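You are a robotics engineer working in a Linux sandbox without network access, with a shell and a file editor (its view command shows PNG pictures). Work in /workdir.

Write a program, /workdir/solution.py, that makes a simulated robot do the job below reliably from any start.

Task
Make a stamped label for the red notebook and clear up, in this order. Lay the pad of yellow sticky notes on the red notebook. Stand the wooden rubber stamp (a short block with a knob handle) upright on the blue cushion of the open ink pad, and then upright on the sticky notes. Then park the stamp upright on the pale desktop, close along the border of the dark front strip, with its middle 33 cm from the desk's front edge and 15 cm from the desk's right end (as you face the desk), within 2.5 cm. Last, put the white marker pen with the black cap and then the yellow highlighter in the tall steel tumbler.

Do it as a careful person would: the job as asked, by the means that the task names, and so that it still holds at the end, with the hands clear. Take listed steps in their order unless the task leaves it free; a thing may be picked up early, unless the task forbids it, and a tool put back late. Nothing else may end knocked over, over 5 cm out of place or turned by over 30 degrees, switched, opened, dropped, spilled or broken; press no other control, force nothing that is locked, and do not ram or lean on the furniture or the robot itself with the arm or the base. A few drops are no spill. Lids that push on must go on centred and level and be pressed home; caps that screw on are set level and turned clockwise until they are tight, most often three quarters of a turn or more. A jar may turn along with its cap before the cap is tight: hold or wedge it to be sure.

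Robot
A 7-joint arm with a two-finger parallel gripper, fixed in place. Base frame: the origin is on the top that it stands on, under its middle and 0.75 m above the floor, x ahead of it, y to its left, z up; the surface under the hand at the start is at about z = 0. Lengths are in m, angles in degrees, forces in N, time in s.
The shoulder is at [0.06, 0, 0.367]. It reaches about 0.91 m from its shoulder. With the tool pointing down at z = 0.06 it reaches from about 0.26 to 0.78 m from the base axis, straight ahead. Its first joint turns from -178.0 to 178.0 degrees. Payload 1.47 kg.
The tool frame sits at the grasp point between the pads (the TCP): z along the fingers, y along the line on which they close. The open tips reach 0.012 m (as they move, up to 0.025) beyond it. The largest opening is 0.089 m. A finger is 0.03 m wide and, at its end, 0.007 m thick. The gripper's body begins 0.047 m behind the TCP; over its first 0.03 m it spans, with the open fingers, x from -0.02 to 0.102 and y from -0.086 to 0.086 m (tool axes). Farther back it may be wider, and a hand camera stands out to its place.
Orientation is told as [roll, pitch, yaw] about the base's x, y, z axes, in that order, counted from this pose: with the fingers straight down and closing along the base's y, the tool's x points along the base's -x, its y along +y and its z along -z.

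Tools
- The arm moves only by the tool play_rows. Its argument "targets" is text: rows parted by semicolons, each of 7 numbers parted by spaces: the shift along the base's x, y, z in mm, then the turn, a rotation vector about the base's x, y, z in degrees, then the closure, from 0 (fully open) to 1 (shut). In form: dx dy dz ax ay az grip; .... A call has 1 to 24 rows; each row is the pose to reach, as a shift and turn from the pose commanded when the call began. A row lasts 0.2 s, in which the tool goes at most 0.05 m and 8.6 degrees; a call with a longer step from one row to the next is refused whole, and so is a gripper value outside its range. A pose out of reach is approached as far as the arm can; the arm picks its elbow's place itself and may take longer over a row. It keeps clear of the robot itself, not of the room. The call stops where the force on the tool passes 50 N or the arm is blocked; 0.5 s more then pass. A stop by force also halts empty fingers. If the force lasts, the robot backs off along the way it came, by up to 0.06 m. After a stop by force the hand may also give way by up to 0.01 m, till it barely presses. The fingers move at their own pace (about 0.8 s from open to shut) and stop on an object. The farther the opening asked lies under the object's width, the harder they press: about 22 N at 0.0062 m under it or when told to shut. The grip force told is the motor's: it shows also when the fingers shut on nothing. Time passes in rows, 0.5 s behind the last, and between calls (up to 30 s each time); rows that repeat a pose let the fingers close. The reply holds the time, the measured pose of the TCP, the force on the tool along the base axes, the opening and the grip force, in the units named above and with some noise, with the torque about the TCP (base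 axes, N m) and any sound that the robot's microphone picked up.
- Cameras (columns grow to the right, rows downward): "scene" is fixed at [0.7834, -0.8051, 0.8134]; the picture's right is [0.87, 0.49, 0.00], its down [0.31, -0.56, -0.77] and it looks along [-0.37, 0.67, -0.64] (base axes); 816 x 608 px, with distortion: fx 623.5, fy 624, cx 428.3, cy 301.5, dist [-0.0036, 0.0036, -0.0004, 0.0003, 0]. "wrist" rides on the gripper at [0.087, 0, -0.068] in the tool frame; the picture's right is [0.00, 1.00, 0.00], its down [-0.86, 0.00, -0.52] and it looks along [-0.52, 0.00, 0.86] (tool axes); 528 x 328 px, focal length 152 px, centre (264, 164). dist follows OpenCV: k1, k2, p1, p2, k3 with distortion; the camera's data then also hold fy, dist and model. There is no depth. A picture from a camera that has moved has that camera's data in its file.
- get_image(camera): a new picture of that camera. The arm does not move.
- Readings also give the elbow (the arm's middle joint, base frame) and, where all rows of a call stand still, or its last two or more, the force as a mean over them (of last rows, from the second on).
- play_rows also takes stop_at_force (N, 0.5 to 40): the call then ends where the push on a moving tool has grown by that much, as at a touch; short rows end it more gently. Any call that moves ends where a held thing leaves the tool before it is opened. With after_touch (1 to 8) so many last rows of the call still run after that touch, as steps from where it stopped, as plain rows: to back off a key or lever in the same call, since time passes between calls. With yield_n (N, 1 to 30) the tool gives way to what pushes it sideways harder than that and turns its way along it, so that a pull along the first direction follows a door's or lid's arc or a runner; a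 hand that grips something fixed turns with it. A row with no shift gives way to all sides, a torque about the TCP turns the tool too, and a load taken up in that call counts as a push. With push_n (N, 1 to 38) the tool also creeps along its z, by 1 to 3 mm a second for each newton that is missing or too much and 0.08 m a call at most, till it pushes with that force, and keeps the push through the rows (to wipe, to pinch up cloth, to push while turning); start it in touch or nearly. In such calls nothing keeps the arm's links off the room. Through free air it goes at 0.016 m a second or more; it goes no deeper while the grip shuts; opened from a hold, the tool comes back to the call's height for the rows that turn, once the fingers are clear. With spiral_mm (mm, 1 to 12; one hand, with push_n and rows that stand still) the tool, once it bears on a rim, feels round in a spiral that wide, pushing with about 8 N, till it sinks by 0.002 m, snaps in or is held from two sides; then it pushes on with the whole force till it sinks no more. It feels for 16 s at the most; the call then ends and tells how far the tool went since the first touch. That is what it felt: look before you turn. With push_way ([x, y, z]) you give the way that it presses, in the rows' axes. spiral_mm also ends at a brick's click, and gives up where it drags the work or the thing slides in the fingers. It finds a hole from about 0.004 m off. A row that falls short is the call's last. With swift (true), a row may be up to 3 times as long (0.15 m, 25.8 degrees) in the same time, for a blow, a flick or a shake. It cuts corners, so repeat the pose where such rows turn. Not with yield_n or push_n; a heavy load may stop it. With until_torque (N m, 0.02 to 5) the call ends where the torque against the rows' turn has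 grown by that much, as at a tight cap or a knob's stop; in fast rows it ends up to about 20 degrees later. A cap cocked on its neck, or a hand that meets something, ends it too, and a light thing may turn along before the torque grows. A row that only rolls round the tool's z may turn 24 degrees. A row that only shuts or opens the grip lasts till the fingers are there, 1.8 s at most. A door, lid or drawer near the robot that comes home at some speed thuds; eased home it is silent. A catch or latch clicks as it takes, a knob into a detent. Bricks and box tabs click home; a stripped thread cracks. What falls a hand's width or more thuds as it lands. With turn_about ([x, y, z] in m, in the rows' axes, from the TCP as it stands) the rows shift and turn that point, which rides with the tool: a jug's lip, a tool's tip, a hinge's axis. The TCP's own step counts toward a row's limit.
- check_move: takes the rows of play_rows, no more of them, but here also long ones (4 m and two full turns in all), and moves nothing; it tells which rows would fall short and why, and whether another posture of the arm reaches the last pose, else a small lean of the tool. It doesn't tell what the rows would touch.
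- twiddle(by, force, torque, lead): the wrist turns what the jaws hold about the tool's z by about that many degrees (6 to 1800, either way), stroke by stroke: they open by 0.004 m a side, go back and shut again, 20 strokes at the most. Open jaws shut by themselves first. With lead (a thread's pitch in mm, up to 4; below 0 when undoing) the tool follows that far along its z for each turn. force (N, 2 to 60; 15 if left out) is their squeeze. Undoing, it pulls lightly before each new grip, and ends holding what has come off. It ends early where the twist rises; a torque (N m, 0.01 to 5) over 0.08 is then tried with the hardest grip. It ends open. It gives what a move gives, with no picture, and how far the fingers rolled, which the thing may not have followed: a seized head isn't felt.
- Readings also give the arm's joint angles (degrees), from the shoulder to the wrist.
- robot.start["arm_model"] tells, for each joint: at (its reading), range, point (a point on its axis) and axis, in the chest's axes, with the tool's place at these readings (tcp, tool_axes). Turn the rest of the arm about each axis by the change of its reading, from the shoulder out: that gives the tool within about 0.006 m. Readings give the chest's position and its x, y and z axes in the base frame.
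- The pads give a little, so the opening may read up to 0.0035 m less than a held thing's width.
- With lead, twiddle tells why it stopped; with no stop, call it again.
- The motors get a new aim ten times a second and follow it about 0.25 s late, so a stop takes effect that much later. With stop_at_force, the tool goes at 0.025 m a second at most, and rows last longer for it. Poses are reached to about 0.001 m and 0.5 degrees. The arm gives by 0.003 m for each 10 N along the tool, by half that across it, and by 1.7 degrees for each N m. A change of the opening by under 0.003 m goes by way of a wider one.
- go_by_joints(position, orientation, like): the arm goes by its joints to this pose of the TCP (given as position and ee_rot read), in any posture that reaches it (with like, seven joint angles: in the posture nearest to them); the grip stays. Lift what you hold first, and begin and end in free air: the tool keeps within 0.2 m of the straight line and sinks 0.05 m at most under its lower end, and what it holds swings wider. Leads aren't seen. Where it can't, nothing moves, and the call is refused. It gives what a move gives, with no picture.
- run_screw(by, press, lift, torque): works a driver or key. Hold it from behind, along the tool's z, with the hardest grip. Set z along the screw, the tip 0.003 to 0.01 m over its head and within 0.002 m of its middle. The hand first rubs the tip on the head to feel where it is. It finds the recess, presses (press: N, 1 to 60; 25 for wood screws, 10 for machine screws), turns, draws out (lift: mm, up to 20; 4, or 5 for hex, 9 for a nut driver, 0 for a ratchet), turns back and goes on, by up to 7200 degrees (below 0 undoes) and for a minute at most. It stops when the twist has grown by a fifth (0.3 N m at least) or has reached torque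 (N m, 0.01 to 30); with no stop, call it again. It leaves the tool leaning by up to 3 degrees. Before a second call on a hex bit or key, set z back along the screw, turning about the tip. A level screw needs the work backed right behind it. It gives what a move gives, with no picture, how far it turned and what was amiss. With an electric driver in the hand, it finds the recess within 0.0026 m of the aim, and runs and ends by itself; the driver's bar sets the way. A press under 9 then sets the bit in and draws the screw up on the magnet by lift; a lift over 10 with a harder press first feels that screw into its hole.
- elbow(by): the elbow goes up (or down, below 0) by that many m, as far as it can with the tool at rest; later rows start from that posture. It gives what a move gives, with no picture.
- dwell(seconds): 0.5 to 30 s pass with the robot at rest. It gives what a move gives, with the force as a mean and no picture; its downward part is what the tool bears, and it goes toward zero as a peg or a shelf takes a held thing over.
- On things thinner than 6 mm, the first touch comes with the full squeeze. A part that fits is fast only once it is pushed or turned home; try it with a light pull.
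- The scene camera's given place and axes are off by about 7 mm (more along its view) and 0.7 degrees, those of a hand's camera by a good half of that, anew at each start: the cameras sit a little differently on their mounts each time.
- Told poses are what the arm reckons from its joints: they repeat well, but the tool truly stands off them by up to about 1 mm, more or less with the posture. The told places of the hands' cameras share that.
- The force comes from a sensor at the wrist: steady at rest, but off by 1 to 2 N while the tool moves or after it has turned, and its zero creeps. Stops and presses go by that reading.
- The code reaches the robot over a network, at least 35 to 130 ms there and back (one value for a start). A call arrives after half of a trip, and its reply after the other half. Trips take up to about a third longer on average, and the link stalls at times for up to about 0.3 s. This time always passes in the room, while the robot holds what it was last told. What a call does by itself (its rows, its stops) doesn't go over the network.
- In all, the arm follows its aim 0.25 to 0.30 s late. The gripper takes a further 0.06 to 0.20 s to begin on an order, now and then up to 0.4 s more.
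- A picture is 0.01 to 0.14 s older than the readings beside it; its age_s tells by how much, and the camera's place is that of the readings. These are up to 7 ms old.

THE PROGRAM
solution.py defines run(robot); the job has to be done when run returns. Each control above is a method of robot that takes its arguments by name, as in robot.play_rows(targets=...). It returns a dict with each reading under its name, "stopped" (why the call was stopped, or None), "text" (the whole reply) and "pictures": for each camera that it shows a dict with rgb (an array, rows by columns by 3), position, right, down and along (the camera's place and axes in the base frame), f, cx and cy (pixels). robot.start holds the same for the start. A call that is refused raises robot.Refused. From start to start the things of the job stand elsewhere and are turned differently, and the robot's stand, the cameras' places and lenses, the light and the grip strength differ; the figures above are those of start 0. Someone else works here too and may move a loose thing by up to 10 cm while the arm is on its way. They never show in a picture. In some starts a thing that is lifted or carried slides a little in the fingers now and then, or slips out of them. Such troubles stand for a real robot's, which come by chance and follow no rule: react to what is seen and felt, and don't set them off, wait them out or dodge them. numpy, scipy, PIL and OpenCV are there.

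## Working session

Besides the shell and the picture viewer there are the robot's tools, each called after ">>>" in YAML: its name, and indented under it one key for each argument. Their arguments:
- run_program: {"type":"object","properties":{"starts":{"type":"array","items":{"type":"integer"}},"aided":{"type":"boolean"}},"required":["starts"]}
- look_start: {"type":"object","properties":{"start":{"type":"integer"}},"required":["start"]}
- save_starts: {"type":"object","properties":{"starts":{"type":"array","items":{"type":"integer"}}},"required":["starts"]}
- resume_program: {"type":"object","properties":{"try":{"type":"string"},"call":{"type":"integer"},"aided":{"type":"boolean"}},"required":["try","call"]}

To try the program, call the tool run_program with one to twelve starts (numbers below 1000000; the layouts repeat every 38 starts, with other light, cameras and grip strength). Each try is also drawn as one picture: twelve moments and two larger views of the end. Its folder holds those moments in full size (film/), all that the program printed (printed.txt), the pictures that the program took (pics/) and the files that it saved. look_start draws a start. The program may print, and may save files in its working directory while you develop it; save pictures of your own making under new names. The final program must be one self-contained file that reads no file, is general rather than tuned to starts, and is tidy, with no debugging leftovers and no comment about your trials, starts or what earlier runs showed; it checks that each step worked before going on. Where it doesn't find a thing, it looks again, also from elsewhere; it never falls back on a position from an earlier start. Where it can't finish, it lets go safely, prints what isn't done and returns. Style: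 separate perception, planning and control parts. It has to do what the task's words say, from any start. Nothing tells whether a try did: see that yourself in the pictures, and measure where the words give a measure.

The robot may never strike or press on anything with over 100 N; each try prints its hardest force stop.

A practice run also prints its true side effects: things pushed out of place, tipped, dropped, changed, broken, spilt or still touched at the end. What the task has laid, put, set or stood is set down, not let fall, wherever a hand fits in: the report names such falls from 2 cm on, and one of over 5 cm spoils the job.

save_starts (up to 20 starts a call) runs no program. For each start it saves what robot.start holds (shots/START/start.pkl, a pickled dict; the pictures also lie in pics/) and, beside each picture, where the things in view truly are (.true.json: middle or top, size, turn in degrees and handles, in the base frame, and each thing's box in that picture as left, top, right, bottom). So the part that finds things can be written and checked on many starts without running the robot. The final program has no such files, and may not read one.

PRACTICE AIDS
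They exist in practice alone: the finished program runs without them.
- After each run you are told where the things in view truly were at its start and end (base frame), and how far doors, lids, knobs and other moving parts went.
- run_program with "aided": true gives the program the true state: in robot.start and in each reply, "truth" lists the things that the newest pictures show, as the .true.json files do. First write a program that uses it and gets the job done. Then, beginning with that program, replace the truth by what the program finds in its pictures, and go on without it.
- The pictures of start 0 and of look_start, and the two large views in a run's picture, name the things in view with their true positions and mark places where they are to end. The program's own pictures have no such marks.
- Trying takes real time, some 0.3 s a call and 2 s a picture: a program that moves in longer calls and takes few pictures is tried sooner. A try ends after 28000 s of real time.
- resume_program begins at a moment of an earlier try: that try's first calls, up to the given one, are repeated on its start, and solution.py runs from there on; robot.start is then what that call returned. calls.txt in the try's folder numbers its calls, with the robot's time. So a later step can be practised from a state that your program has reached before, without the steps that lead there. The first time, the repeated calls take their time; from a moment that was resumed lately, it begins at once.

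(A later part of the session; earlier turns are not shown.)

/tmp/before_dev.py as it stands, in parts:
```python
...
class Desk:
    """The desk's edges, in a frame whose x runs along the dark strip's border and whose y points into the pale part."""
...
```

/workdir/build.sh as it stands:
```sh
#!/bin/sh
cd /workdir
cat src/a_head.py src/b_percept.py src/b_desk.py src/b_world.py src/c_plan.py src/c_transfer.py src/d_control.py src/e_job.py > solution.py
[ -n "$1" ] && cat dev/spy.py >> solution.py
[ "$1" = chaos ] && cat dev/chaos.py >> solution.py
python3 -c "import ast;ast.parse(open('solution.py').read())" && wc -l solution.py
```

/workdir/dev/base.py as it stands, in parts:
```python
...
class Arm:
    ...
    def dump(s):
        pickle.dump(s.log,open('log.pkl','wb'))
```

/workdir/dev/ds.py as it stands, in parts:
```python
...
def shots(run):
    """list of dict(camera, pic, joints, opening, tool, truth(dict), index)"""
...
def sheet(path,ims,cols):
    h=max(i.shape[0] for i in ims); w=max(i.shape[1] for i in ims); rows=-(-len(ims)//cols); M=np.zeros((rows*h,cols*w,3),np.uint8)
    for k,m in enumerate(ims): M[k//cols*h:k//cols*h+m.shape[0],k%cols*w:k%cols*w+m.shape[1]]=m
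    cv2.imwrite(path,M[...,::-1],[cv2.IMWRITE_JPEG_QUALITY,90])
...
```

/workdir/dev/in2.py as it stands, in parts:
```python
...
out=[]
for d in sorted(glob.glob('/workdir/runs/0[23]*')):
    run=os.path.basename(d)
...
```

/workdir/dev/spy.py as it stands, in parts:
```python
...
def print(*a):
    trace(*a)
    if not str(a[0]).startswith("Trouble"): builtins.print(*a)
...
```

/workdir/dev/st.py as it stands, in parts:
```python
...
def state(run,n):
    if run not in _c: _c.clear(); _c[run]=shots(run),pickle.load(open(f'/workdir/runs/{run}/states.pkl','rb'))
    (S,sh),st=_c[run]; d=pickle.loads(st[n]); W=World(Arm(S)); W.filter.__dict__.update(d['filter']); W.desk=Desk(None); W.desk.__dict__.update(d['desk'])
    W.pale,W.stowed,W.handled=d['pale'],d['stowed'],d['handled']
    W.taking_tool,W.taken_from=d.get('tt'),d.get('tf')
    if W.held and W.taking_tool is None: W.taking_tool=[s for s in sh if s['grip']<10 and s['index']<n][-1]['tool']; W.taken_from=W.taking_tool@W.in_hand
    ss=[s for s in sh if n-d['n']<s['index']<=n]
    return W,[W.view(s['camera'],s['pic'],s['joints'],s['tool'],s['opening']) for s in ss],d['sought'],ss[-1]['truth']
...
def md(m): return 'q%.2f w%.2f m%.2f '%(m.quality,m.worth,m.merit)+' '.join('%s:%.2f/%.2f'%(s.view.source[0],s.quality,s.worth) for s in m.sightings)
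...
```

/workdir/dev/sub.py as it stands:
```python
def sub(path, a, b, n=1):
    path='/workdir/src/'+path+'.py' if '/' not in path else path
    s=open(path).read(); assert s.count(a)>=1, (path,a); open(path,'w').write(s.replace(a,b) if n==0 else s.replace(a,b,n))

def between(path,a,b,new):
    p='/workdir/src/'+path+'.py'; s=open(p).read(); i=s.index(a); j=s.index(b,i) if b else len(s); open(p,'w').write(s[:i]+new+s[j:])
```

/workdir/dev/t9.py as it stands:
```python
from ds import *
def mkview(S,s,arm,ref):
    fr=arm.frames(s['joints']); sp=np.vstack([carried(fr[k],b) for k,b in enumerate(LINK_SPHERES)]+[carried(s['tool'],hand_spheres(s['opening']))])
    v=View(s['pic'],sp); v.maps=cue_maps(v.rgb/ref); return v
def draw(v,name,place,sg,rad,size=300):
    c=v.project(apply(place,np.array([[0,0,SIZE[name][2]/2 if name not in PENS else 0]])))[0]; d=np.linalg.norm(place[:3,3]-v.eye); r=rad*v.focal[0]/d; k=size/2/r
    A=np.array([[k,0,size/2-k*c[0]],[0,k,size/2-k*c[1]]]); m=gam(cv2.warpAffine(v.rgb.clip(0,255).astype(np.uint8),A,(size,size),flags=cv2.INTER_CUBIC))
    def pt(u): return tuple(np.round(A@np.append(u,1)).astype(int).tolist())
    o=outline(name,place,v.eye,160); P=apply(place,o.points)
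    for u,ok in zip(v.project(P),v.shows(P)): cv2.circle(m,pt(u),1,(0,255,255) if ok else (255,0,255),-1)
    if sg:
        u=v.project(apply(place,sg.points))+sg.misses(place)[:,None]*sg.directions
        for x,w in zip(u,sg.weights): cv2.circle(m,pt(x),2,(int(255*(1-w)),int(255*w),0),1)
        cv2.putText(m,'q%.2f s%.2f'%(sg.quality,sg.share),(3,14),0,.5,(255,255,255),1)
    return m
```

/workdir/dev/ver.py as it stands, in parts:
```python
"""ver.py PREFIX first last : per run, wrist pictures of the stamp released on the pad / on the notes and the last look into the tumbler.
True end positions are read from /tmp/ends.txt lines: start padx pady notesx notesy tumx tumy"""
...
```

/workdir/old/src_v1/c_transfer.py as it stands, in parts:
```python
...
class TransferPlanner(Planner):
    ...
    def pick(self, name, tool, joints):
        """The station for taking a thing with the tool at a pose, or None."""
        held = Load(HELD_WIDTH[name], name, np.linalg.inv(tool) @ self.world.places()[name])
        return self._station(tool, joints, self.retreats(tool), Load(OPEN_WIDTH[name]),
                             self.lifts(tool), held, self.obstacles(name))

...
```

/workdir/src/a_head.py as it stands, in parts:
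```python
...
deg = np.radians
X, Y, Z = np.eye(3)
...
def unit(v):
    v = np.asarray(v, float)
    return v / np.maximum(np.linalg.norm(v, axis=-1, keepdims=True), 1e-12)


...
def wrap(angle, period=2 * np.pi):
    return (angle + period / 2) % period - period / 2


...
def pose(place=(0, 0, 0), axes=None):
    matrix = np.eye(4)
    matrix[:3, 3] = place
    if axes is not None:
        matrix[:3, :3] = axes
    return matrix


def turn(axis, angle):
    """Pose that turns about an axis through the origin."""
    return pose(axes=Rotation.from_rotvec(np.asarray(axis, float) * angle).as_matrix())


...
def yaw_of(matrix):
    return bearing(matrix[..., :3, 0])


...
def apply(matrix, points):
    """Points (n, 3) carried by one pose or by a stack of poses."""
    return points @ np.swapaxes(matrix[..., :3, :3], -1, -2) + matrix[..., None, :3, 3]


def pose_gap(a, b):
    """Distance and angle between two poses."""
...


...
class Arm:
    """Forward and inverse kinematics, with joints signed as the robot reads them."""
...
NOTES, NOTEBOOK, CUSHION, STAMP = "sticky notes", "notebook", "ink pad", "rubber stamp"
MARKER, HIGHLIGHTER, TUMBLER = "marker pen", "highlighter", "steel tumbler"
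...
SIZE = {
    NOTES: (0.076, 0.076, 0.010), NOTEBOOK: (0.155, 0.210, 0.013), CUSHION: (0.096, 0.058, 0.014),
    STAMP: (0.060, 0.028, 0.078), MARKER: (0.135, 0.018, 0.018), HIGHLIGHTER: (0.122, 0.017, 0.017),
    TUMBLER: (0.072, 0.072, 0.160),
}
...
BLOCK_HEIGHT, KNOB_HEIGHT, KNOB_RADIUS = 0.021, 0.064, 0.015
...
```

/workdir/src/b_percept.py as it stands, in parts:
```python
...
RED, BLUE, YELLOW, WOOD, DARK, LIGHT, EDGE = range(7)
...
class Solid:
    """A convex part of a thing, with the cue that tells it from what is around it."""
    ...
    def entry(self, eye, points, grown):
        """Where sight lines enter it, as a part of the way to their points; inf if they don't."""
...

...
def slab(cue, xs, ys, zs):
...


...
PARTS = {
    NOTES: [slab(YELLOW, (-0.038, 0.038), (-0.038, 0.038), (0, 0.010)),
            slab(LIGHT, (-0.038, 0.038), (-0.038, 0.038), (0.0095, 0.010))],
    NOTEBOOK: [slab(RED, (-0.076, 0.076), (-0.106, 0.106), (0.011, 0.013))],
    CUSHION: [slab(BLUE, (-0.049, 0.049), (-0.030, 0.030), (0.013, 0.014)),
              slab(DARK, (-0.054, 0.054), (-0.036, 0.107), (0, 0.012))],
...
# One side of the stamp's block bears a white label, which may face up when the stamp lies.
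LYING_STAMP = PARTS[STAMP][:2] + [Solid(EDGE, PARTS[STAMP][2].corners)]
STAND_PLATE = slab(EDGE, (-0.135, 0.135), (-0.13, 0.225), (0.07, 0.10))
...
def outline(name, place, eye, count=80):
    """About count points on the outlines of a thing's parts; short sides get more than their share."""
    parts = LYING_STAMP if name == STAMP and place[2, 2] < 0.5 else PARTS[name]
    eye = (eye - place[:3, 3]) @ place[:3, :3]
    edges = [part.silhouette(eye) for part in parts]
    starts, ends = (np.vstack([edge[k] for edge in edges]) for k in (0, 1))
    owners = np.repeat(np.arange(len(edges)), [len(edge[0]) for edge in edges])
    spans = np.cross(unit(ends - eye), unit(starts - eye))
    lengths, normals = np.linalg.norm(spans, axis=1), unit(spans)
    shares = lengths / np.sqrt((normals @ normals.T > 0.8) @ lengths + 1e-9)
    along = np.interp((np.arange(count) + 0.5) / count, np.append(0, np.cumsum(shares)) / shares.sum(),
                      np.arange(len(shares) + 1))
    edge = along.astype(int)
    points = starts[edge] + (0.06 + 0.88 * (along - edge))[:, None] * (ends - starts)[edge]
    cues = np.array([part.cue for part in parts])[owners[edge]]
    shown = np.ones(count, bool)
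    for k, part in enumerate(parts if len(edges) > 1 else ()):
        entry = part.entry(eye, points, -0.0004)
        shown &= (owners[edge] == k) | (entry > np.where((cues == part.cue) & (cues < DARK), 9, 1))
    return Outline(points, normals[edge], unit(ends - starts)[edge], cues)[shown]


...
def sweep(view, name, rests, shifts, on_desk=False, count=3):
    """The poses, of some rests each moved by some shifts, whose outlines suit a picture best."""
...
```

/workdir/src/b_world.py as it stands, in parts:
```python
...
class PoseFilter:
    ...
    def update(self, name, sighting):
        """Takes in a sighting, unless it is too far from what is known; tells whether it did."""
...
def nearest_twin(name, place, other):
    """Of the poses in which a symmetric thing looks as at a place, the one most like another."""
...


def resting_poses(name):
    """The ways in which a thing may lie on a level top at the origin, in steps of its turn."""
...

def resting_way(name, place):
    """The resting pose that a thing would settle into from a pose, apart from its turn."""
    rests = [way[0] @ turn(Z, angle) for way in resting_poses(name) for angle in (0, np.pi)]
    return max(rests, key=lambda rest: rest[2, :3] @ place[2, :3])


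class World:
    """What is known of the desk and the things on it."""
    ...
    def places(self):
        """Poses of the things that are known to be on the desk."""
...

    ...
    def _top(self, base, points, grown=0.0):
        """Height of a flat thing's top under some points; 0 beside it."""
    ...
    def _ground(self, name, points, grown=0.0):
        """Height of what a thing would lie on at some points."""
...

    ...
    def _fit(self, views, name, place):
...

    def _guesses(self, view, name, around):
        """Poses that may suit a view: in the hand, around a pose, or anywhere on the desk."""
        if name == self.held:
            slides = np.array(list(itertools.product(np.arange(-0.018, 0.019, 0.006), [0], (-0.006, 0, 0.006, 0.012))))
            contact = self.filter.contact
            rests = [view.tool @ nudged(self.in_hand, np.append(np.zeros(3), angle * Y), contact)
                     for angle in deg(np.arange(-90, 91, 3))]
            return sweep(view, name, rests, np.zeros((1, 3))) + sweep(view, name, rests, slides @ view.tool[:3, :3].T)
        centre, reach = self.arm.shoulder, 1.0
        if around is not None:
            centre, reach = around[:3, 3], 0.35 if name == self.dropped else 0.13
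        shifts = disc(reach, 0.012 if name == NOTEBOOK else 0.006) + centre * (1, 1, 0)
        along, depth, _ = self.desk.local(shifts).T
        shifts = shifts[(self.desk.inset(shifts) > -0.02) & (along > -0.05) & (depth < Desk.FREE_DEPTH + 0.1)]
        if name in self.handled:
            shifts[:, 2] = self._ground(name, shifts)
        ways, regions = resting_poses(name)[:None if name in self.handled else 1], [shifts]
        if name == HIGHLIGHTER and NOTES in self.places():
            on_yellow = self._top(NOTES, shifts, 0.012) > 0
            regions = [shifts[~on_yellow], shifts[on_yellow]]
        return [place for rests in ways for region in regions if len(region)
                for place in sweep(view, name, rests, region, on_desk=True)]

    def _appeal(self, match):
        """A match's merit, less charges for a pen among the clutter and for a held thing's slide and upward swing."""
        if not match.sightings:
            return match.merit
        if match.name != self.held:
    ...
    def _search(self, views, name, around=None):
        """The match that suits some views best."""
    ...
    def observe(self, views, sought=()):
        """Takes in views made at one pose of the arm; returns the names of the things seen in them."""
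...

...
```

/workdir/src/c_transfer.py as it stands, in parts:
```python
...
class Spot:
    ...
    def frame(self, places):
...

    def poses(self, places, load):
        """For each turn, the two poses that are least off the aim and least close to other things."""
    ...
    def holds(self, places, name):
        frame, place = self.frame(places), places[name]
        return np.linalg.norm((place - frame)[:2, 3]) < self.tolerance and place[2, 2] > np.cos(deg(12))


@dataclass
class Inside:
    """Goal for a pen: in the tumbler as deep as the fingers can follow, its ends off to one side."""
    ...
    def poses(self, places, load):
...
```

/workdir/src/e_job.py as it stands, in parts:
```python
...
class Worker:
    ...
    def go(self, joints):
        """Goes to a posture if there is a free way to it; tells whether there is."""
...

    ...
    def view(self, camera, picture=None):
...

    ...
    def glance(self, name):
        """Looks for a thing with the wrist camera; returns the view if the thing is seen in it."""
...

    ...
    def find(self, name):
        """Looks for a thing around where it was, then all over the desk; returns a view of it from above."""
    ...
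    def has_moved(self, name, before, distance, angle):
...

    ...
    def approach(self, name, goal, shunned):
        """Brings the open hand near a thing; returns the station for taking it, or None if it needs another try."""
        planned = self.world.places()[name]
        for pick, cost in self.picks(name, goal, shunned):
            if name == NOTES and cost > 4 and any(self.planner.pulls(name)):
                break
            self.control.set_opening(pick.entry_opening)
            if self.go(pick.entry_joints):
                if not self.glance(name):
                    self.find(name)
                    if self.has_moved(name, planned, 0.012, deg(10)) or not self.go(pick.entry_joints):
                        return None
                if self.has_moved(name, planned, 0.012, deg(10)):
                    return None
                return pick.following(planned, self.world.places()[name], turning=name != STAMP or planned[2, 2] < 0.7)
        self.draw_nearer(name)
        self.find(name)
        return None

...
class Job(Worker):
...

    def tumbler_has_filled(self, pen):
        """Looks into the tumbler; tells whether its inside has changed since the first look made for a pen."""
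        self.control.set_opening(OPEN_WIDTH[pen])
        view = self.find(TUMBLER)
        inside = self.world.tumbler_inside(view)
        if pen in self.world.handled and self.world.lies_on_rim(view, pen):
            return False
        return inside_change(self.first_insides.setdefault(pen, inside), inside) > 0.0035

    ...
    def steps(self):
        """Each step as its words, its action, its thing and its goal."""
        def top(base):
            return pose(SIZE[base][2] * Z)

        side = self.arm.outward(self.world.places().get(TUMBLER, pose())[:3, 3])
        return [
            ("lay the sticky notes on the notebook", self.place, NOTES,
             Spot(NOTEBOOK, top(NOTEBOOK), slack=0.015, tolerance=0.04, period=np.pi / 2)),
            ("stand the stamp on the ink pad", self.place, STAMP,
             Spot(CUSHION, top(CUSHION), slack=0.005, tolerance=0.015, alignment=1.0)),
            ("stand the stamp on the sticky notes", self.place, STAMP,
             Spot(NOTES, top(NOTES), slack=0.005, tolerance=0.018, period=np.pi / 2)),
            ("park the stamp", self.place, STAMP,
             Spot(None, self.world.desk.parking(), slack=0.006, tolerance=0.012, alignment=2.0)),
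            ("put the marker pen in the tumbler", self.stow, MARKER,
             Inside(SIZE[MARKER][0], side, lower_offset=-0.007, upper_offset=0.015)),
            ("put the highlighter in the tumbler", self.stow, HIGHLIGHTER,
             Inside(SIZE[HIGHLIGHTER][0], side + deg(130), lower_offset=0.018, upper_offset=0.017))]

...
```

```bash
cd /workdir/dev; cat > fs.py <<'EOF'
"""fs.py collect | eval TAG : looks at a fallen stamp, replayed episode by episode"""
from st import *
import sys,glob,st
if sys.argv[1]=='collect':
    E=[]
    for d in sorted(glob.glob('/workdir/runs/0[23]*')):
        run=os.path.basename(d)
        if int(run[:3])<22 or not os.path.exists(d+'/states.pkl'): continue
        try: S,sh=shots(run); sts=pickle.load(open(d+'/states.pkl','rb'))
        except Exception as e: continue
        ep=None
        for n in sorted(sts):
            q=pickle.loads(sts[n]); ss=[s for s in sh if n-q['n']<s['index']<=n]
            t=ss and ss[-1]['truth'].get(STAMP)
            ok=t and q['filter']['held']!=STAMP and (t.get('tilt') or 0)>35 and t['centre'][2]>0 and STAMP in q['filter']['poses'] and STAMP in q['handled']
            if ok and ep and np.abs(np.subtract(t['centre'],ep['truth']['centre'])).max()>.004: ep=None
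            if not ok: ep=None; continue
            if ep is None:
                ep=dict(run=run,n=n,S={k:v for k,v in S.items() if k!='pictures'},state=sts[n],truth=t,looks=[]); E.append(ep)
            if len(ep['looks'])<7: ep['looks'].append((n,q['sought'],[{k:s[k] for k in ('camera','pic','joints','tool','opening')} for s in ss]))
    pickle.dump(E,open('/tmp/fallen.pkl','wb')); print(len(E),sum(len(e['looks']) for e in E))
    print(sorted(round(e['truth']['tilt']) for e in E))
else:
    E=pickle.load(open('/tmp/fallen.pkl','rb')); out={}
    part=int(sys.argv[3]) if len(sys.argv)>3 else None
    for k,e in enumerate(E):
        if part is not None and k%2!=part: continue
        d=pickle.loads(e['state']); W=World(Arm(e['S'])); W.filter.__dict__.update(d['filter']); W.desk=Desk(None); W.desk.__dict__.update(d['desk'])
        W.pale,W.stowed,W.handled=d['pale'],d['stowed'],d['handled']; W.dropped=STAMP; W.taking_tool,W.taken_from=d.get('tt'),d.get('tf')
        if W.held: continue
        rows=[]
        for n,so,ss in e['looks']:
            seen=W.observe([W.view(s['camera'],s['pic'],s['joints'],s['tool'],s['opening']) for s in ss],so)
            p=W.filter.poses[STAMP]; c=apply(p,0.039*Z[None])[0]
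            rows.append((n,STAMP in seen,STAMP in so,1000*np.linalg.norm(c-e['truth']['centre']),np.degrees(np.arccos(np.clip(p[2,2],-1,1)))-e['truth']['tilt']))
        out[e['run'],e['n']]=(e['truth'],rows)
    pickle.dump(out,open('/tmp/fs_%s_%s.pkl'%(sys.argv[2],part),'wb'))
EOF
cat > fsr.py <<'EOF'
import sys,pickle,glob,numpy as np
def load(tag):
    o={}
    for f in glob.glob('/tmp/fs_%s_*.pkl'%tag): o.update(pickle.load(open(f,'rb')))
    return o
O=[load(t) for t in sys.argv[1:]]
bad=lambda r: r[1] and (r[3]>7 or abs(r[4])>10)
for t,o in zip(sys.argv[1:],O):
    R=[r for _,rows in o.values() for r in rows if r[2]]
    print(t,'episodes',len(o),'looks',len(R),'seen',sum(r[1] for r in R),'wrong',sum(bad(r) for r in R),'far wrong',sum(r[1] and r[3]>20 for r in R),'median %.1f'%np.median([r[3] for r in R if r[1]]),'last ok',sum(rows[-1][3]<7 and abs(rows[-1][4])<10 for _,rows in o.values()))
for k in sorted(O[0]):
    if any(bad(r) for o in O for r in o[k][1]):
        print(k,O[0][k][0]['centre'],O[0][k][0]['tilt'])
        for o in O: print('    ',' '.join('%s%.0f/%.0f'%('' if r[1] else '?',r[3],r[4]) for r in o[k][1]))
EOF
export OMP_NUM_THREADS=1 OPENBLAS_NUM_THREADS=1; head -8 lib.py; time python3 fs.py collect; (python3 fs.py eval A 0 & python3 fs.py eval A 1; wait); python3 fsr.py A
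```

```text
import pickle, json, time, sys, os
_g = globals()
for _f in ('a_head','b_percept','b_desk','b_world','c_plan','c_transfer','d_control','e_job'):
    _p=f'/workdir/src/{_f}.py'
    if os.path.exists(_p): exec(compile(open(_p).read(), _p, 'exec'), _g)
np.set_printoptions(precision=3, suppress=True, linewidth=200)
def start(s): return pickle.load(open(f'/workdir/shots/{s}/start.pkl','rb'))
def truth(s):
60 298
[76, 77, 77, 77, 79, 82, 85, 86, 87, 87, 90, 90, 90, 90, 90, 90, 90, 90, 90, 90, 90, 90, 90, 90, 90, 90, 90, 90, 90, 90, 90, 90, 90, 90, 90, 90, 90, 90, 94, 95, 99, 100, 105, 105, 105, 105, 106, 108, 108, 108, 108, 108, 108, 108, 108, 108, 108, 108, 109, 111]
A episodes 60 looks 298 seen 288 wrong 59 far wrong 7 median 2.6 last ok 54
('025_start106', 47) [0.665, 0.029, 0.021] 94
     8/10 8/10 1/-4 2/-1 0/-1 2/0 2/-0
('025_start106', 110) [0.719, 0.148, 0.023] 76
     21/35 8/24 7/0 5/2 4/0 4/2 4/1
('025_start99', 86) [0.553, -0.237, 0.015] 90
     25/-90 2/-0 2/-0 2/-0 2/-0 2/-0 2/-0
('028_start130', 71) [0.33, -0.269, 0.023] 108
     2/-0 22/0 18/-0 9/0 8/0
('028_start130', 110) [0.604, -0.148, 0.023] 77
     8/13 9/14 7/12 8/10 7/10 ?7/10 5/10
('031_start152', 117) [0.728, -0.031, 0.02] 82
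     9/-1 5/-3 3/-3 3/-2
('031_start153', 95) [0.576, -0.036, 0.023] 77
     13/8 4/-3 3/-2 3/-2 3/-2
('031_start153', 135) [0.663, -0.172, 0.034] 85
     9/1 2/2 2/1 5/16 4/16 3/10
('031_start157', 64) [0.795, 0.05, 0.023] 99
     8/0 5/1 5/1 5/1 55/-23 4/-7 4/-4
('031_start157', 137) [0.696, -0.193, 0.023] 108
     14/0 1/0 1/0 2/0 1/0
('032_start159', 69) [0.761, 0.029, 0.017] 87
     10/-2 7/-1 7/-2 3/-2 2/-2 2/-2 2/-2
('032_start165', 89) [0.666, 0.01, 0.023] 108
     1/-0 1/-0 1/-0 45/-0 ?45/-0 2/-0 2/-0
('032_start167', 162) [0.472, -0.26, 0.022] 79
     7/11 7/11 7/11
('038_start171', 46) [0.688, 0.013, 0.015] 90
     ?117/-90 3/-0 2/-0 2/0 17/18 2/0 2/-0
('038_start171', 77) [0.685, 0.045, 0.015] 90
     4/-0 4/-0 4/0 64/-0 4/-0 3/-0 3/0
('038_start173', 48) [0.73, 0.063, 0.017] 87
     9/0 5/-1 4/-1 4/-0 4/-0
('038_start174', 85) [0.079, -0.385, 0.024] 109
     6/-25 5/-21 5/-22 9/-18 9/-16 48/-1 6/-25
('038_start174', 216) [0.079, -0.389, 0.022] 105
     9/-4 3/-3 ?3/-3 1/-2 1/-3 2/-3 2/-3
('038_start174', 250) [0.072, -0.387, 0.022] 105
     19/-100 10/-25 19/-98 19/-97 15/-97 15/-97 7/-17
('038_start174', 321) [0.066, -0.385, 0.022] 105
     20/-98 7/-20 11/-6 3/-3
('038_start174', 338) [0.054, -0.383, 0.022] 105
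     15/-4 8/1 10/-7 3/1 15/-7 3/-2 2/1
('038_start177', 117) [0.563, -0.168, 0.023] 77
     6/14 5/12 ?5/12 5/12 2/9 2/9 ?2/9
('038_start178', 50) [0.679, 0.008, 0.023] 106
     15/-12 5/-8 4/-8 4/-7
real	0m7.131s
user	0m2.296s
sys	0m3.015s
```

```bash
cd /workdir/dev; export OMP_NUM_THREADS=1 OPENBLAS_NUM_THREADS=1
ev(){ (python3 fs.py eval $1 0 & python3 fs.py eval $1 1; wait); }
cat > /tmp/ed.py <<'EOF'
from sub import *
sub('b_percept','Solid(EDGE, PARTS[STAMP][2].corners)]','slab(EDGE, (-0.030, 0.030), (-0.014, 0.014), (0, BLOCK_HEIGHT))]')
EOF
PYTHONPATH=. python3 /tmp/ed.py; time ev B
cp ../old/src_v5/b_percept.py ../src/
cat > /tmp/ed.py <<'EOF'
from sub import *
sub('b_world','''        if name == HIGHLIGHTER and NOTES in self.places():
''','''        if name == STAMP and name in self.handled:
            ways += [[rest @ pose(0.039 * Z) @ turn(X, slope) @ pose(-0.039 * Z) for rest in ways[1]] for slope in deg([-14, 16])]
        if name == HIGHLIGHTER and NOTES in self.places():
''')
EOF
PYTHONPATH=. python3 /tmp/ed.py; time ev C
cat > /tmp/ed.py <<'EOF'
from sub import *
sub('b_percept','Solid(EDGE, PARTS[STAMP][2].corners)]','slab(EDGE, (-0.030, 0.030), (-0.014, 0.014), (0, BLOCK_HEIGHT))]')
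EOF
PYTHONPATH=. python3 /tmp/ed.py; ev D; python3 fsr.py A B C D | head -4
```

```text
Still running in the background as job /tmp/bash_jobs.1000/ea8ca7e1485c (pid 13067).
real	3m24.054s
user	5m43.948s
sys	0m3.981s
```

```bash
sleep 60; cat /tmp/bash_jobs.1000/ea8ca7e1485c/stdout /tmp/bash_jobs.1000/ea8ca7e1485c/stderr; ls /tmp/fs_*
```

```text
A episodes 60 looks 298 seen 288 wrong 59 far wrong 7 median 2.6 last ok 54
B episodes 60 looks 298 seen 290 wrong 82 far wrong 10 median 2.6 last ok 47
C episodes 60 looks 298 seen 293 wrong 33 far wrong 9 median 2.4 last ok 56
D episodes 60 looks 298 seen 292 wrong 53 far wrong 17 median 2.5 last ok 51

real	3m24.054s
user	5m43.948s
sys	0m3.981s

real	6m37.837s
user	11m45.752s
sys	0m5.012s
/tmp/fs_A_0.pkl
/tmp/fs_A_1.pkl
/tmp/fs_B_0.pkl
/tmp/fs_B_1.pkl
/tmp/fs_C_0.pkl
/tmp/fs_C_1.pkl
/tmp/fs_D_0.pkl
/tmp/fs_D_1.pkl
```

```bash
cd /workdir/dev; cp ../old/src_v5/b_percept.py ../src/; python3 fsr.py A C | tail -n +3 | cut -c1-110
```

```text
('025_start106', 47) [0.665, 0.029, 0.021] 94
     8/10 8/10 1/-4 2/-1 0/-1 2/0 2/-0
     8/10 8/10 1/-4 2/-1 0/-1 2/0 2/-0
('025_start106', 110) [0.719, 0.148, 0.023] 76
     21/35 8/24 7/0 5/2 4/0 4/2 4/1
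     42/34 11/30 15/30 4/8 5/1 5/3 5/2
('025_start99', 86) [0.553, -0.237, 0.015] 90
     25/-90 2/-0 2/-0 2/-0 2/-0 2/-0 2/-0
     4/-0 3/-0 2/-0 2/-0 3/-0 2/-0 2/-0
('028_start130', 71) [0.33, -0.269, 0.023] 108
     2/-0 22/0 18/-0 9/0 8/0
     2/-0 22/0 18/-0 9/0 8/0
('028_start130', 110) [0.604, -0.148, 0.023] 77
     8/13 9/14 7/12 8/10 7/10 ?7/10 5/10
     3/2 2/-1 2/1 3/-2 3/-1 3/-1 3/-1
('031_start152', 117) [0.728, -0.031, 0.02] 82
     9/-1 5/-3 3/-3 3/-2
     3/-3 2/-4 2/-2 2/-2
('031_start153', 95) [0.576, -0.036, 0.023] 77
     13/8 4/-3 3/-2 3/-2 3/-2
     2/3 2/-2 2/-1 2/-2 2/-1
('031_start153', 135) [0.663, -0.172, 0.034] 85
     9/1 2/2 2/1 5/16 4/16 3/10
     14/-4 7/-4 5/-2 5/16 4/16 3/10
('031_start154', 48) [0.788, -0.043, 0.015] 90
     2/0 1/-0 0/-0 0/-0 1/-0
     2/0 1/-0 0/-0 0/-0 41/-0
('031_start157', 64) [0.795, 0.05, 0.023] 99
     8/0 5/1 5/1 5/1 55/-23 4/-7 4/-4
     5/3 5/2 5/2 53/8 27/10 4/-7 4/-3
('031_start157', 137) [0.696, -0.193, 0.023] 108
     14/0 1/0 1/0 2/0 1/0
     14/0 1/0 1/0 2/0 1/0
('032_start159', 69) [0.761, 0.029, 0.017] 87
     10/-2 7/-1 7/-2 3/-2 2/-2 2/-2 2/-2
     10/-2 7/-1 7/-2 3/-2 2/-2 2/-2 2/-2
('032_start164', 47) [0.615, -0.043, 0.017] 95
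     5/-2 2/-2 2/-3 2/-1 3/-0
     7/6 2/1 2/-1 3/0 3/1
('032_start165', 89) [0.666, 0.01, 0.023] 108
     1/-0 1/-0 1/-0 45/-0 ?45/-0 2/-0 2/-0
     1/-0 1/-0 1/-0 45/-0 ?45/-0 2/-0 2/-0
('032_start167', 162) [0.472, -0.26, 0.022] 79
     7/11 7/11 7/11
     7/11 7/11 7/11
('038_start171', 46) [0.688, 0.013, 0.015] 90
     ?117/-90 3/-0 2/-0 2/0 17/18 2/0 2/-0
     ?117/-90 3/-0 2/-0 2/0 17/18 2/-0 2/-0
('038_start171', 77) [0.685, 0.045, 0.015] 90
     4/-0 4/-0 4/0 64/-0 4/-0 3/-0 3/0
     4/-0 4/-0 58/0 57/0 3/0 3/0 3/0
('038_start173', 48) [0.73, 0.063, 0.017] 87
     9/0 5/-1 4/-1 4/-0 4/-0
     9/0 5/-1 4/-1 4/-0 4/-0
('038_start174', 85) [0.079, -0.385, 0.024] 109
     6/-25 5/-21 5/-22 9/-18 9/-16 48/-1 6/-25
     11/-29 2/-1 3/-2 4/-8 3/-8 40/-35 4/-3
('038_start174', 216) [0.079, -0.389, 0.022] 105
     9/-4 3/-3 ?3/-3 1/-2 1/-3 2/-3 2/-3
     1/-2 2/-2 2/-4 1/-4 2/-4 2/-4 2/-4
('038_start174', 250) [0.072, -0.387, 0.022] 105
     19/-100 10/-25 19/-98 19/-97 15/-97 15/-97 7/-17
     19/-100 5/1 3/2 3/2 4/-0 4/-0 2/-0
('038_start174', 321) [0.066, -0.385, 0.022] 105
     20/-98 7/-20 11/-6 3/-3
     3/-0 2/-1 2/-2 2/-1
('038_start174', 338) [0.054, -0.383, 0.022] 105
     15/-4 8/1 10/-7 3/1 15/-7 3/-2 2/1
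     7/-6 2/-1 2/-1 3/-1 2/-1 2/-1 3/0
('038_start177', 117) [0.563, -0.168, 0.023] 77
     6/14 5/12 ?5/12 5/12 2/9 2/9 ?2/9
     6/14 3/5 3/2 3/3 3/2 3/2 3/1
('038_start178', 50) [0.679, 0.008, 0.023] 106
     15/-12 5/-8 4/-8 4/-7
     3/-1 2/-2 2/-2 2/-1
```

```bash
cd /workdir/dev; export OMP_NUM_THREADS=1 OPENBLAS_NUM_THREADS=1; cat > fs2.py <<'EOF'
from st import *
import sys
E=pickle.load(open('/tmp/fallen.pkl','rb')); ims=[]
want={('031_start154',48):4,('031_start157',64):3,('032_start165',89):3,('038_start171',77):2,('038_start174',85):5,('028_start130',71):1,('038_start171',46):4,('031_start153',135):3}
for e in E:
    j=want.get((e['run'],e['n']))
    if j is None: continue
    d=pickle.loads(e['state']); W=World(Arm(e['S'])); W.filter.__dict__.update(d['filter']); W.desk=Desk(None); W.desk.__dict__.update(d['desk'])
    W.pale,W.stowed,W.handled=d['pale'],d['stowed'],d['handled']; W.dropped=STAMP
    for i,(n,so,ss) in enumerate(e['looks'][:j+1]):
        vs=[W.view(s['camera'],s['pic'],s['joints'],s['tool'],s['opening']) for s in ss]
        if i==j:
            p=W.filter.poses[STAMP]; u=W._fit(vs,STAMP,p); r=W._search(vs,STAMP,p); v=vs[0]; s=np.array(e['truth']['centre'])-v.eye
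            print(e['run'],n,len(vs),'elev %.0f dist %.3f'%(np.degrees(np.arcsin(-unit(s)[2])),np.linalg.norm(s)),'usual',md(u),'| rival',md(r),'gap %.3f %.2f'%pose_gap(nearest_twin(STAMP,r.place,p),p))
            ims+=[draw(v,STAMP,u.place,u.sightings[0] if u.sightings else None,.08,260),draw(v,STAMP,r.place,r.sightings[0] if r.sightings else None,.08,260)]
        W.observe(vs,so)
sheet('/tmp/ex.jpg',ims,6)
EOF
python3 fs2.py
```

```text
028_start130 75 1 elev 26 dist 0.186 usual q0.73 w1.00 m0.33 w:0.73/1.00 | rival q0.79 w1.00 m0.39 w:0.79/1.00 gap 0.054 2.51
031_start153 142 1 elev 70 dist 0.183 usual q0.57 w1.00 m0.17 w:0.57/1.00 | rival q0.76 w1.00 m0.36 w:0.76/1.00 gap 0.024 1.59
031_start154 58 1 elev 14 dist 0.140 usual q0.63 w0.82 m0.19 w:0.63/0.82 | rival q0.70 w0.90 m0.27 w:0.70/0.90 gap 0.072 2.68
031_start157 71 1 elev 23 dist 0.179 usual q0.65 w1.00 m0.25 w:0.65/1.00 | rival q0.80 w0.98 m0.39 w:0.80/0.98 gap 0.023 2.68
032_start165 96 1 elev 26 dist 0.171 usual q0.71 w1.00 m0.31 w:0.71/1.00 | rival q0.81 w1.00 m0.41 w:0.81/1.00 gap 0.030 2.51
038_start171 55 1 elev 14 dist 0.141 usual q0.60 w0.79 m0.16 w:0.60/0.79 | rival q0.68 w0.91 m0.26 w:0.68/0.91 gap 0.084 2.66
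038_start171 82 1 elev 29 dist 0.194 usual q0.66 w1.00 m0.26 w:0.66/1.00 | rival q0.70 w1.00 m0.30 w:0.70/1.00 gap 0.035 2.86
038_start174 97 1 elev 0 dist 0.148 usual q0.64 w0.88 m0.22 w:0.64/0.88 | rival q0.78 w0.88 m0.33 w:0.78/0.88 gap 0.031 2.67
```

View /tmp/ex.jpg

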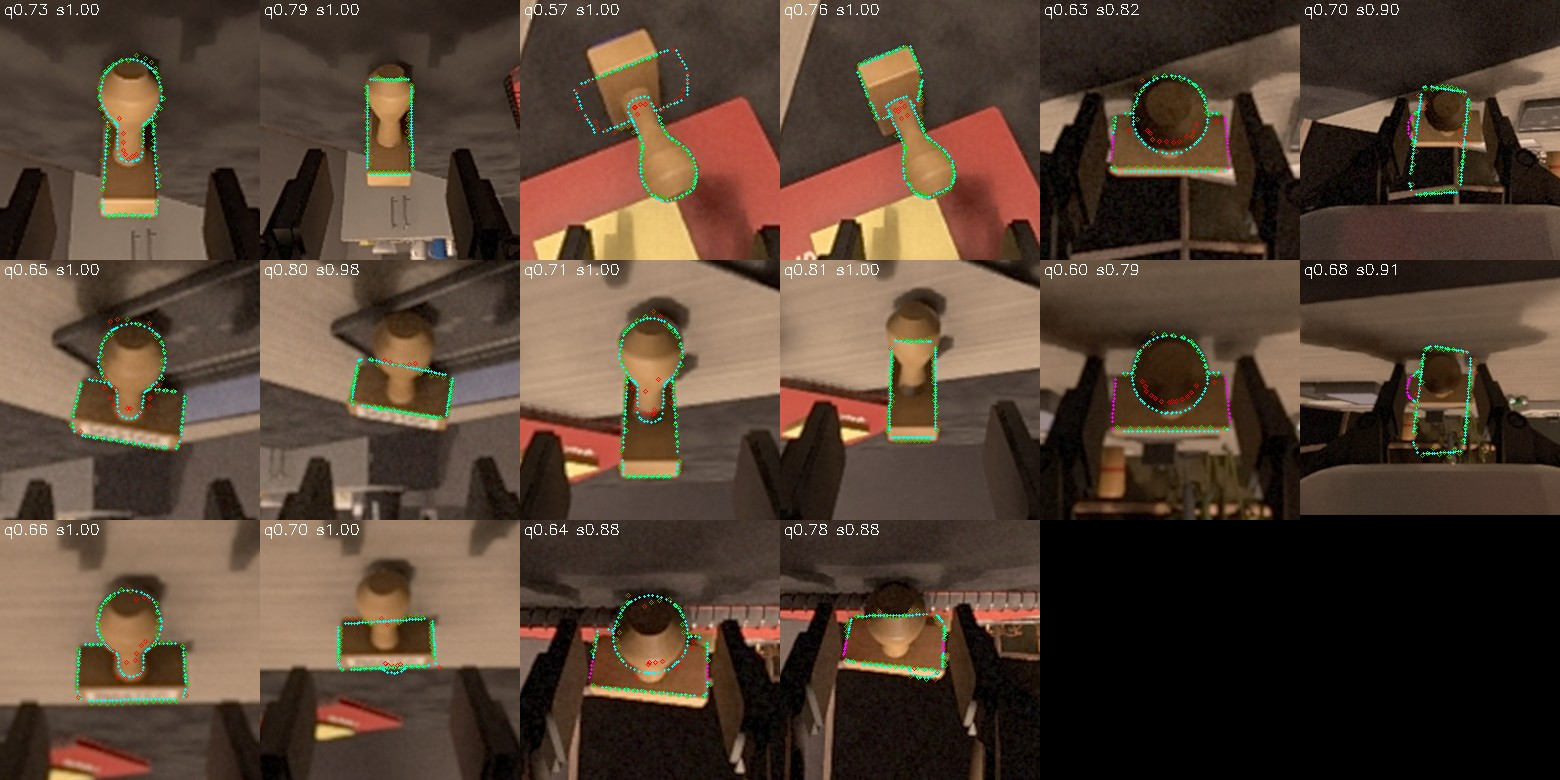

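```bash
cd /workdir/dev; export OMP_NUM_THREADS=1 OPENBLAS_NUM_THREADS=1; cp ../old/src_v5/b_world.py ../src/
cat > /tmp/ed.py <<'EOF'
from sub import *
sub('b_percept','''        entry = part.entry(eye, points, -0.0004)
        shown &= (owners[edge] == k) | (entry > np.where((cues == part.cue) & (cues < DARK), 9, 1))
''','''        entry, alike = part.entry(eye, points, -0.0004), (name == STAMP) | (cues == part.cue) & (cues < DARK)
        shown &= (owners[edge] == k) | np.where(alike, np.isinf(entry), entry > 1)
''')
sub('b_world','''        ways, regions = resting_poses(name)[:None if name in self.handled else 1], [shifts]
        if name == HIGHLIGHTER and NOTES in self.places():
            on_yellow = self._top(NOTES, shifts, 0.012) > 0
            regions = [shifts[~on_yellow], shifts[on_yellow]]
        return [place for rests in ways for region in regions if len(region)
                for place in sweep(view, name, rests, region, on_desk=True)]
''','''        ways, regions = resting_poses(name)[:None if name in self.handled else 1], [shifts]
        if name == HIGHLIGHTER and NOTES in self.places():
            on_yellow = self._top(NOTES, shifts, 0.012) > 0
            regions = [shifts[~on_yellow], shifts[on_yellow]]
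        searches = list(itertools.product(ways, regions))
        if name == STAMP and name in self.handled:
            near_step = self._ground(name, shifts, 0.05) > self._ground(name, shifts, -0.025)
            searches += [([sloped(rest, slope) for rest in ways[1]], shifts[near_step]) for slope in deg([-14, 16])]
        return [place for rests, region in searches if len(region)
                for place in sweep(view, name, rests, region, on_desk=True)]
''')
sub('b_world','''def resting_way(name, place):
''','''def sloped(rest, slope):
    """A lying stamp's pose with its knob dipped by a slope, as it lies across the edge of a flat thing."""
    middle = SIZE[STAMP][2] / 2 * Z
    return rest @ pose(middle) @ turn(X, slope) @ pose(-middle)


def resting_way(name, place):
''')
EOF
PYTHONPATH=. python3 /tmp/ed.py; ev(){ (python3 fs.py eval $1 0 & python3 fs.py eval $1 1; wait); }; time ev E; python3 fsr.py A C E | head -3;  python3 fsr.py E | tail -n +2 | cut -c1-110
```

```text
A episodes 60 looks 298 seen 288 wrong 59 far wrong 7 median 2.6 last ok 54
C episodes 60 looks 298 seen 293 wrong 33 far wrong 9 median 2.4 last ok 56
E episodes 60 looks 298 seen 292 wrong 21 far wrong 3 median 2.3 last ok 57
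('024_start96', 48) [0.647, 0.136, 0.021] 86
     3/0 4/0 4/1 4/-8 14/-9 5/2 2/4
('025_start106', 47) [0.665, 0.029, 0.021] 94
     1/12 1/10 2/9 2/7 40/19 3/1 4/1
('025_start106', 110) [0.719, 0.148, 0.023] 76
     8/-3 6/-2 6/-2 5/-2 5/-2 4/-1 4/-1
('025_start99', 86) [0.553, -0.237, 0.015] 90
     25/-90 2/-0 2/-0 2/-0 2/-0 2/-0 2/-0
('028_start133', 66) [0.728, -0.211, 0.015] 90
     11/18 2/-0 2/-0 2/-0 2/0
('031_start153', 135) [0.663, -0.172, 0.034] 85
     14/-5 6/-3 5/-2 5/16 4/16 3/10
('031_start157', 137) [0.696, -0.193, 0.023] 108
     30/-107 1/0 1/0 2/0 1/0
('032_start164', 47) [0.615, -0.043, 0.017] 95
     7/6 2/0 2/-1 3/-0 3/1
('032_start167', 162) [0.472, -0.26, 0.022] 79
     7/11 7/11 7/11
('038_start171', 123) [0.731, -0.219, 0.015] 90
     11/18 2/0 2/-0 2/-0 2/0
('038_start173', 48) [0.73, 0.063, 0.017] 87
     9/0 4/-0 4/-1 4/-1 4/-1
('038_start174', 85) [0.079, -0.385, 0.024] 109
     11/-29 2/-2 3/-2 2/-4 3/-5 2/-5 3/-4
('038_start174', 250) [0.072, -0.387, 0.022] 105
     13/-3 3/1 2/1 3/1 3/-0 4/-0 2/-0
('038_start178', 88) [0.513, -0.015, 0.025] 111
     ?116/-111 ?116/-111 5/-3 4/-3 4/-3 4/-3 13/-2
real	7m2.082s
user	11m30.601s
sys	0m5.609s
```

```bash
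cd /workdir/dev; cat > /tmp/ed.py <<'EOF'
from sub import *
sub('b_world','''        if name == STAMP and name in self.handled:
            near_step''','''        if name == STAMP and (name == self.dropped or (around is not None and around[2, 2] < 0.5)):
            near_step''')
sub('e_job','''                if not self.glance(name):
                    self.find(name)
                    if self.has_moved(name, planned, 0.012, deg(10)) or not self.go(pick.entry_joints):
                        return None
                if self.has_moved(name, planned, 0.012, deg(10)):
                    return None
''','''                if not self.glance(name) or self.has_moved(name, planned, 0.012, deg(10)):
                    self.find(name)
                    if self.has_moved(name, planned, 0.012, deg(10)) or not self.go(pick.entry_joints):
                        return None
''')
sub('e_job','''    def tumbler_has_filled(self, pen):
''','''    def park(self, name, goal):
        """Puts a thing on its spot; takes it anew to set it straight if the first grip didn't allow that."""
        self.place(name, goal)
        if goal.skew(self.world.places(), name) > deg(25):
            self.place(name, goal)

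    def tumbler_has_filled(self, pen):
''')
sub('e_job','''("park the stamp", self.place, STAMP,''','''("park the stamp", self.park, STAMP,''')
sub('c_transfer','''and place[2, 2] > np.cos(deg(12))
''','''and place[2, 2] > np.cos(deg(12))

    def skew(self, places, name):
        return abs(wrap(yaw_of(places[name]) - yaw_of(self.frame(places)), self.period))
''')
EOF
PYTHONPATH=. python3 /tmp/ed.py; cd ..; ls runs/039_start184/pics | grep png | sed -n '28,60p' | tr '\n' ' '
```

```text
081_wrist.png 085_wrist.png 088_wrist.png 094_wrist.png 095_wrist.png 097_scene.png 099_wrist.png 103_wrist.png 106_wrist.png 110_wrist.png 113_wrist.png 114_scene.png 125_wrist.png 126_scene.png 134_wrist.png 140_wrist.png 143_wrist.png 147_wrist.png 154_wrist.png 155_scene.png 161_wrist.png 164_wrist.png 167_wrist.png 170_wrist.png 174_wrist.png 176_wrist.png 177_scene.png 183_wrist.png 187_wrist.png 189_wrist.png 192_wrist.png 196_wrist.png 199_wrist.png 
```

```bash
cd /workdir; python3 dev/sheet.py 039_start184 4 088w 094w 097s 103w 106w 110w 113w 114s 125w 126s 134w 147w; python3 - <<'EOF'
import cv2,numpy as np
im=cv2.imread('/tmp/ex.jpg'); im=np.clip(255*(im/255.)**.6,0,255).astype(np.uint8); cv2.imwrite('/tmp/ex.jpg',im,[1,88])
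EOF
sed -n 88,122p runs/039_start184/calls.txt | awk '{printf "%s:%s:%s ",$1,$2,substr($4,1,4)}'
```

```text
88:148.0:play 89:148.1:get_ 90:150.7:play 91:151.9:play 92:152.0:get_ 93:154.7:go_b 94:156.9:go_b 95:157.0:get_ 96:157.1:get_ 97:159.1:dwel 98:161.4:go_b 99:163.4:go_b 100:165.0:go_b 101:166.0:go_b 102:167.4:go_b 103:167.5:get_ 104:167.6:get_ 105:169.3:play 106:171.4:play 107:174.8:play 108:176.0:play 109:177.4:play 110:181.0:go_b 111:181.1:get_ 112:184.2:play 113:187.5:go_b 114:188.7:go_b 115:189.7:go_b 116:189.8:get_ 117:191.6:play 118:195.1:play 119:195.1:get_ 120:197.3:play 121:198.5:play 122:198.6:get_ 
```

View /tmp/ex.jpg

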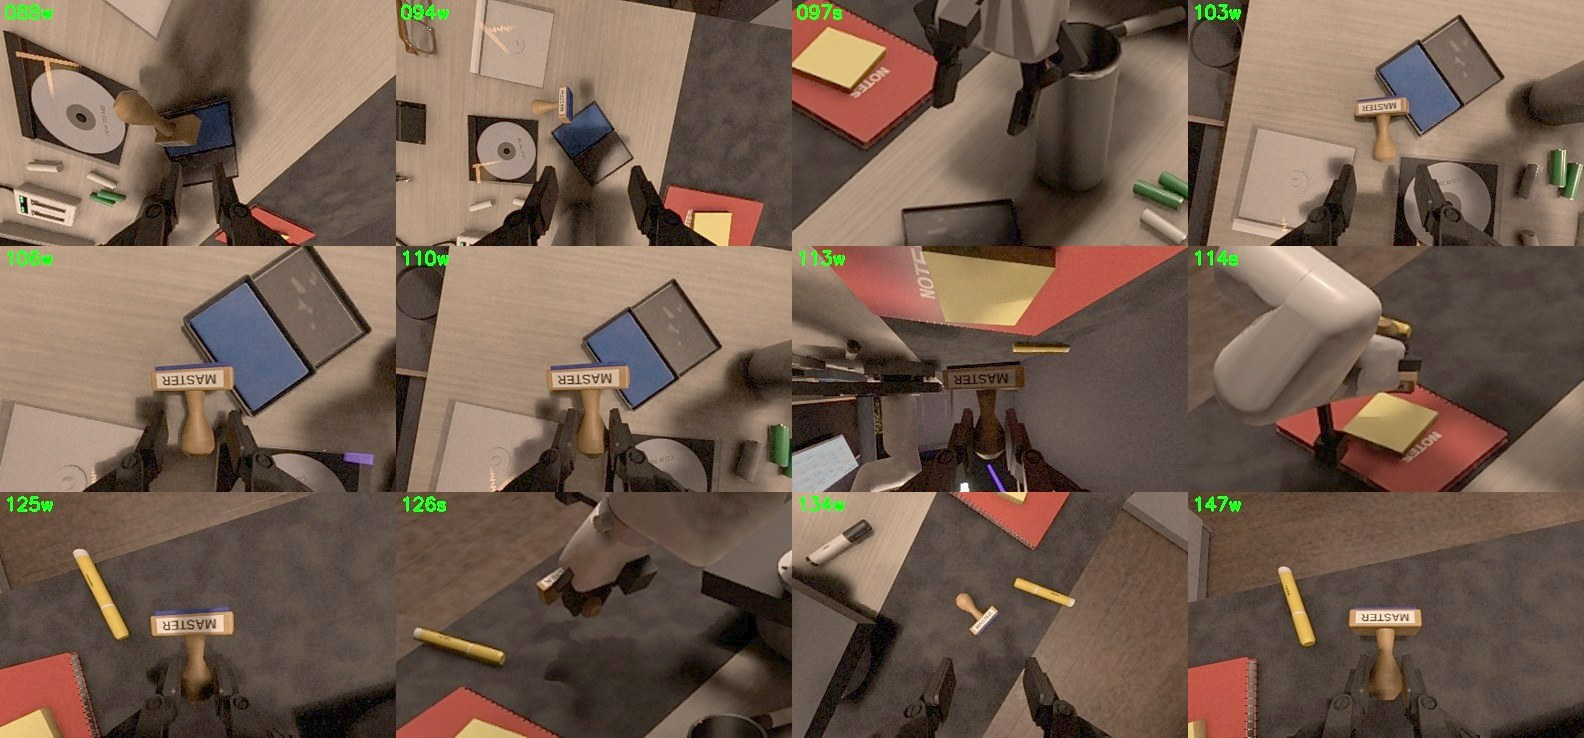

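```bash
cd /workdir; cat dev/chaos.py; python3 dev/unused.py; ./build.sh chaos
```

```text
# Development only: lets go of the held thing on its way, to practise picking up fallen things.
_rng=np.random.default_rng(); _drops={}
_bring=Worker.bring
def _dropping(J,goal):
    name=J.world.held; c=J.control; key=(name,goal.base,round(getattr(goal,'tolerance',0),3))
    if key not in _drops and getattr(goal,'tolerance',0)!=.05 and _rng.uniform()<CHAOS[name]:
        _drops[key]=1
        st=next(J.planner.puts(J.load,goal,c.joints),None)
        route=st and J.planner.route(c.joints,st.entry_joints,J.load,J.planner.obstacles())
        if route:
            k=_rng.integers(len(route))
            for q in route[:k]: c.follow(q)
            c.follow(c.joints+min(1,_rng.uniform(.1,1.25))*(route[k]-c.joints))
            trace('   CHAOS drop',name,c.tool[:3,3].round(3))
            c.closure=0.; kick=heading(_rng.uniform(0,7))
            c._play([shifted(c.aim,.004*k*kick) for k in (1,2,3,4)]); c.set_opening(0); J.check_hold()
    return _bring(J,goal)
Worker.bring=_dropping
CHAOS={NOTES:.15,STAMP:.6,MARKER:.5,HIGHLIGHTER:.5}
def run
local approaches {'place'}
local approaches {'place'}
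2497 solution.py
```

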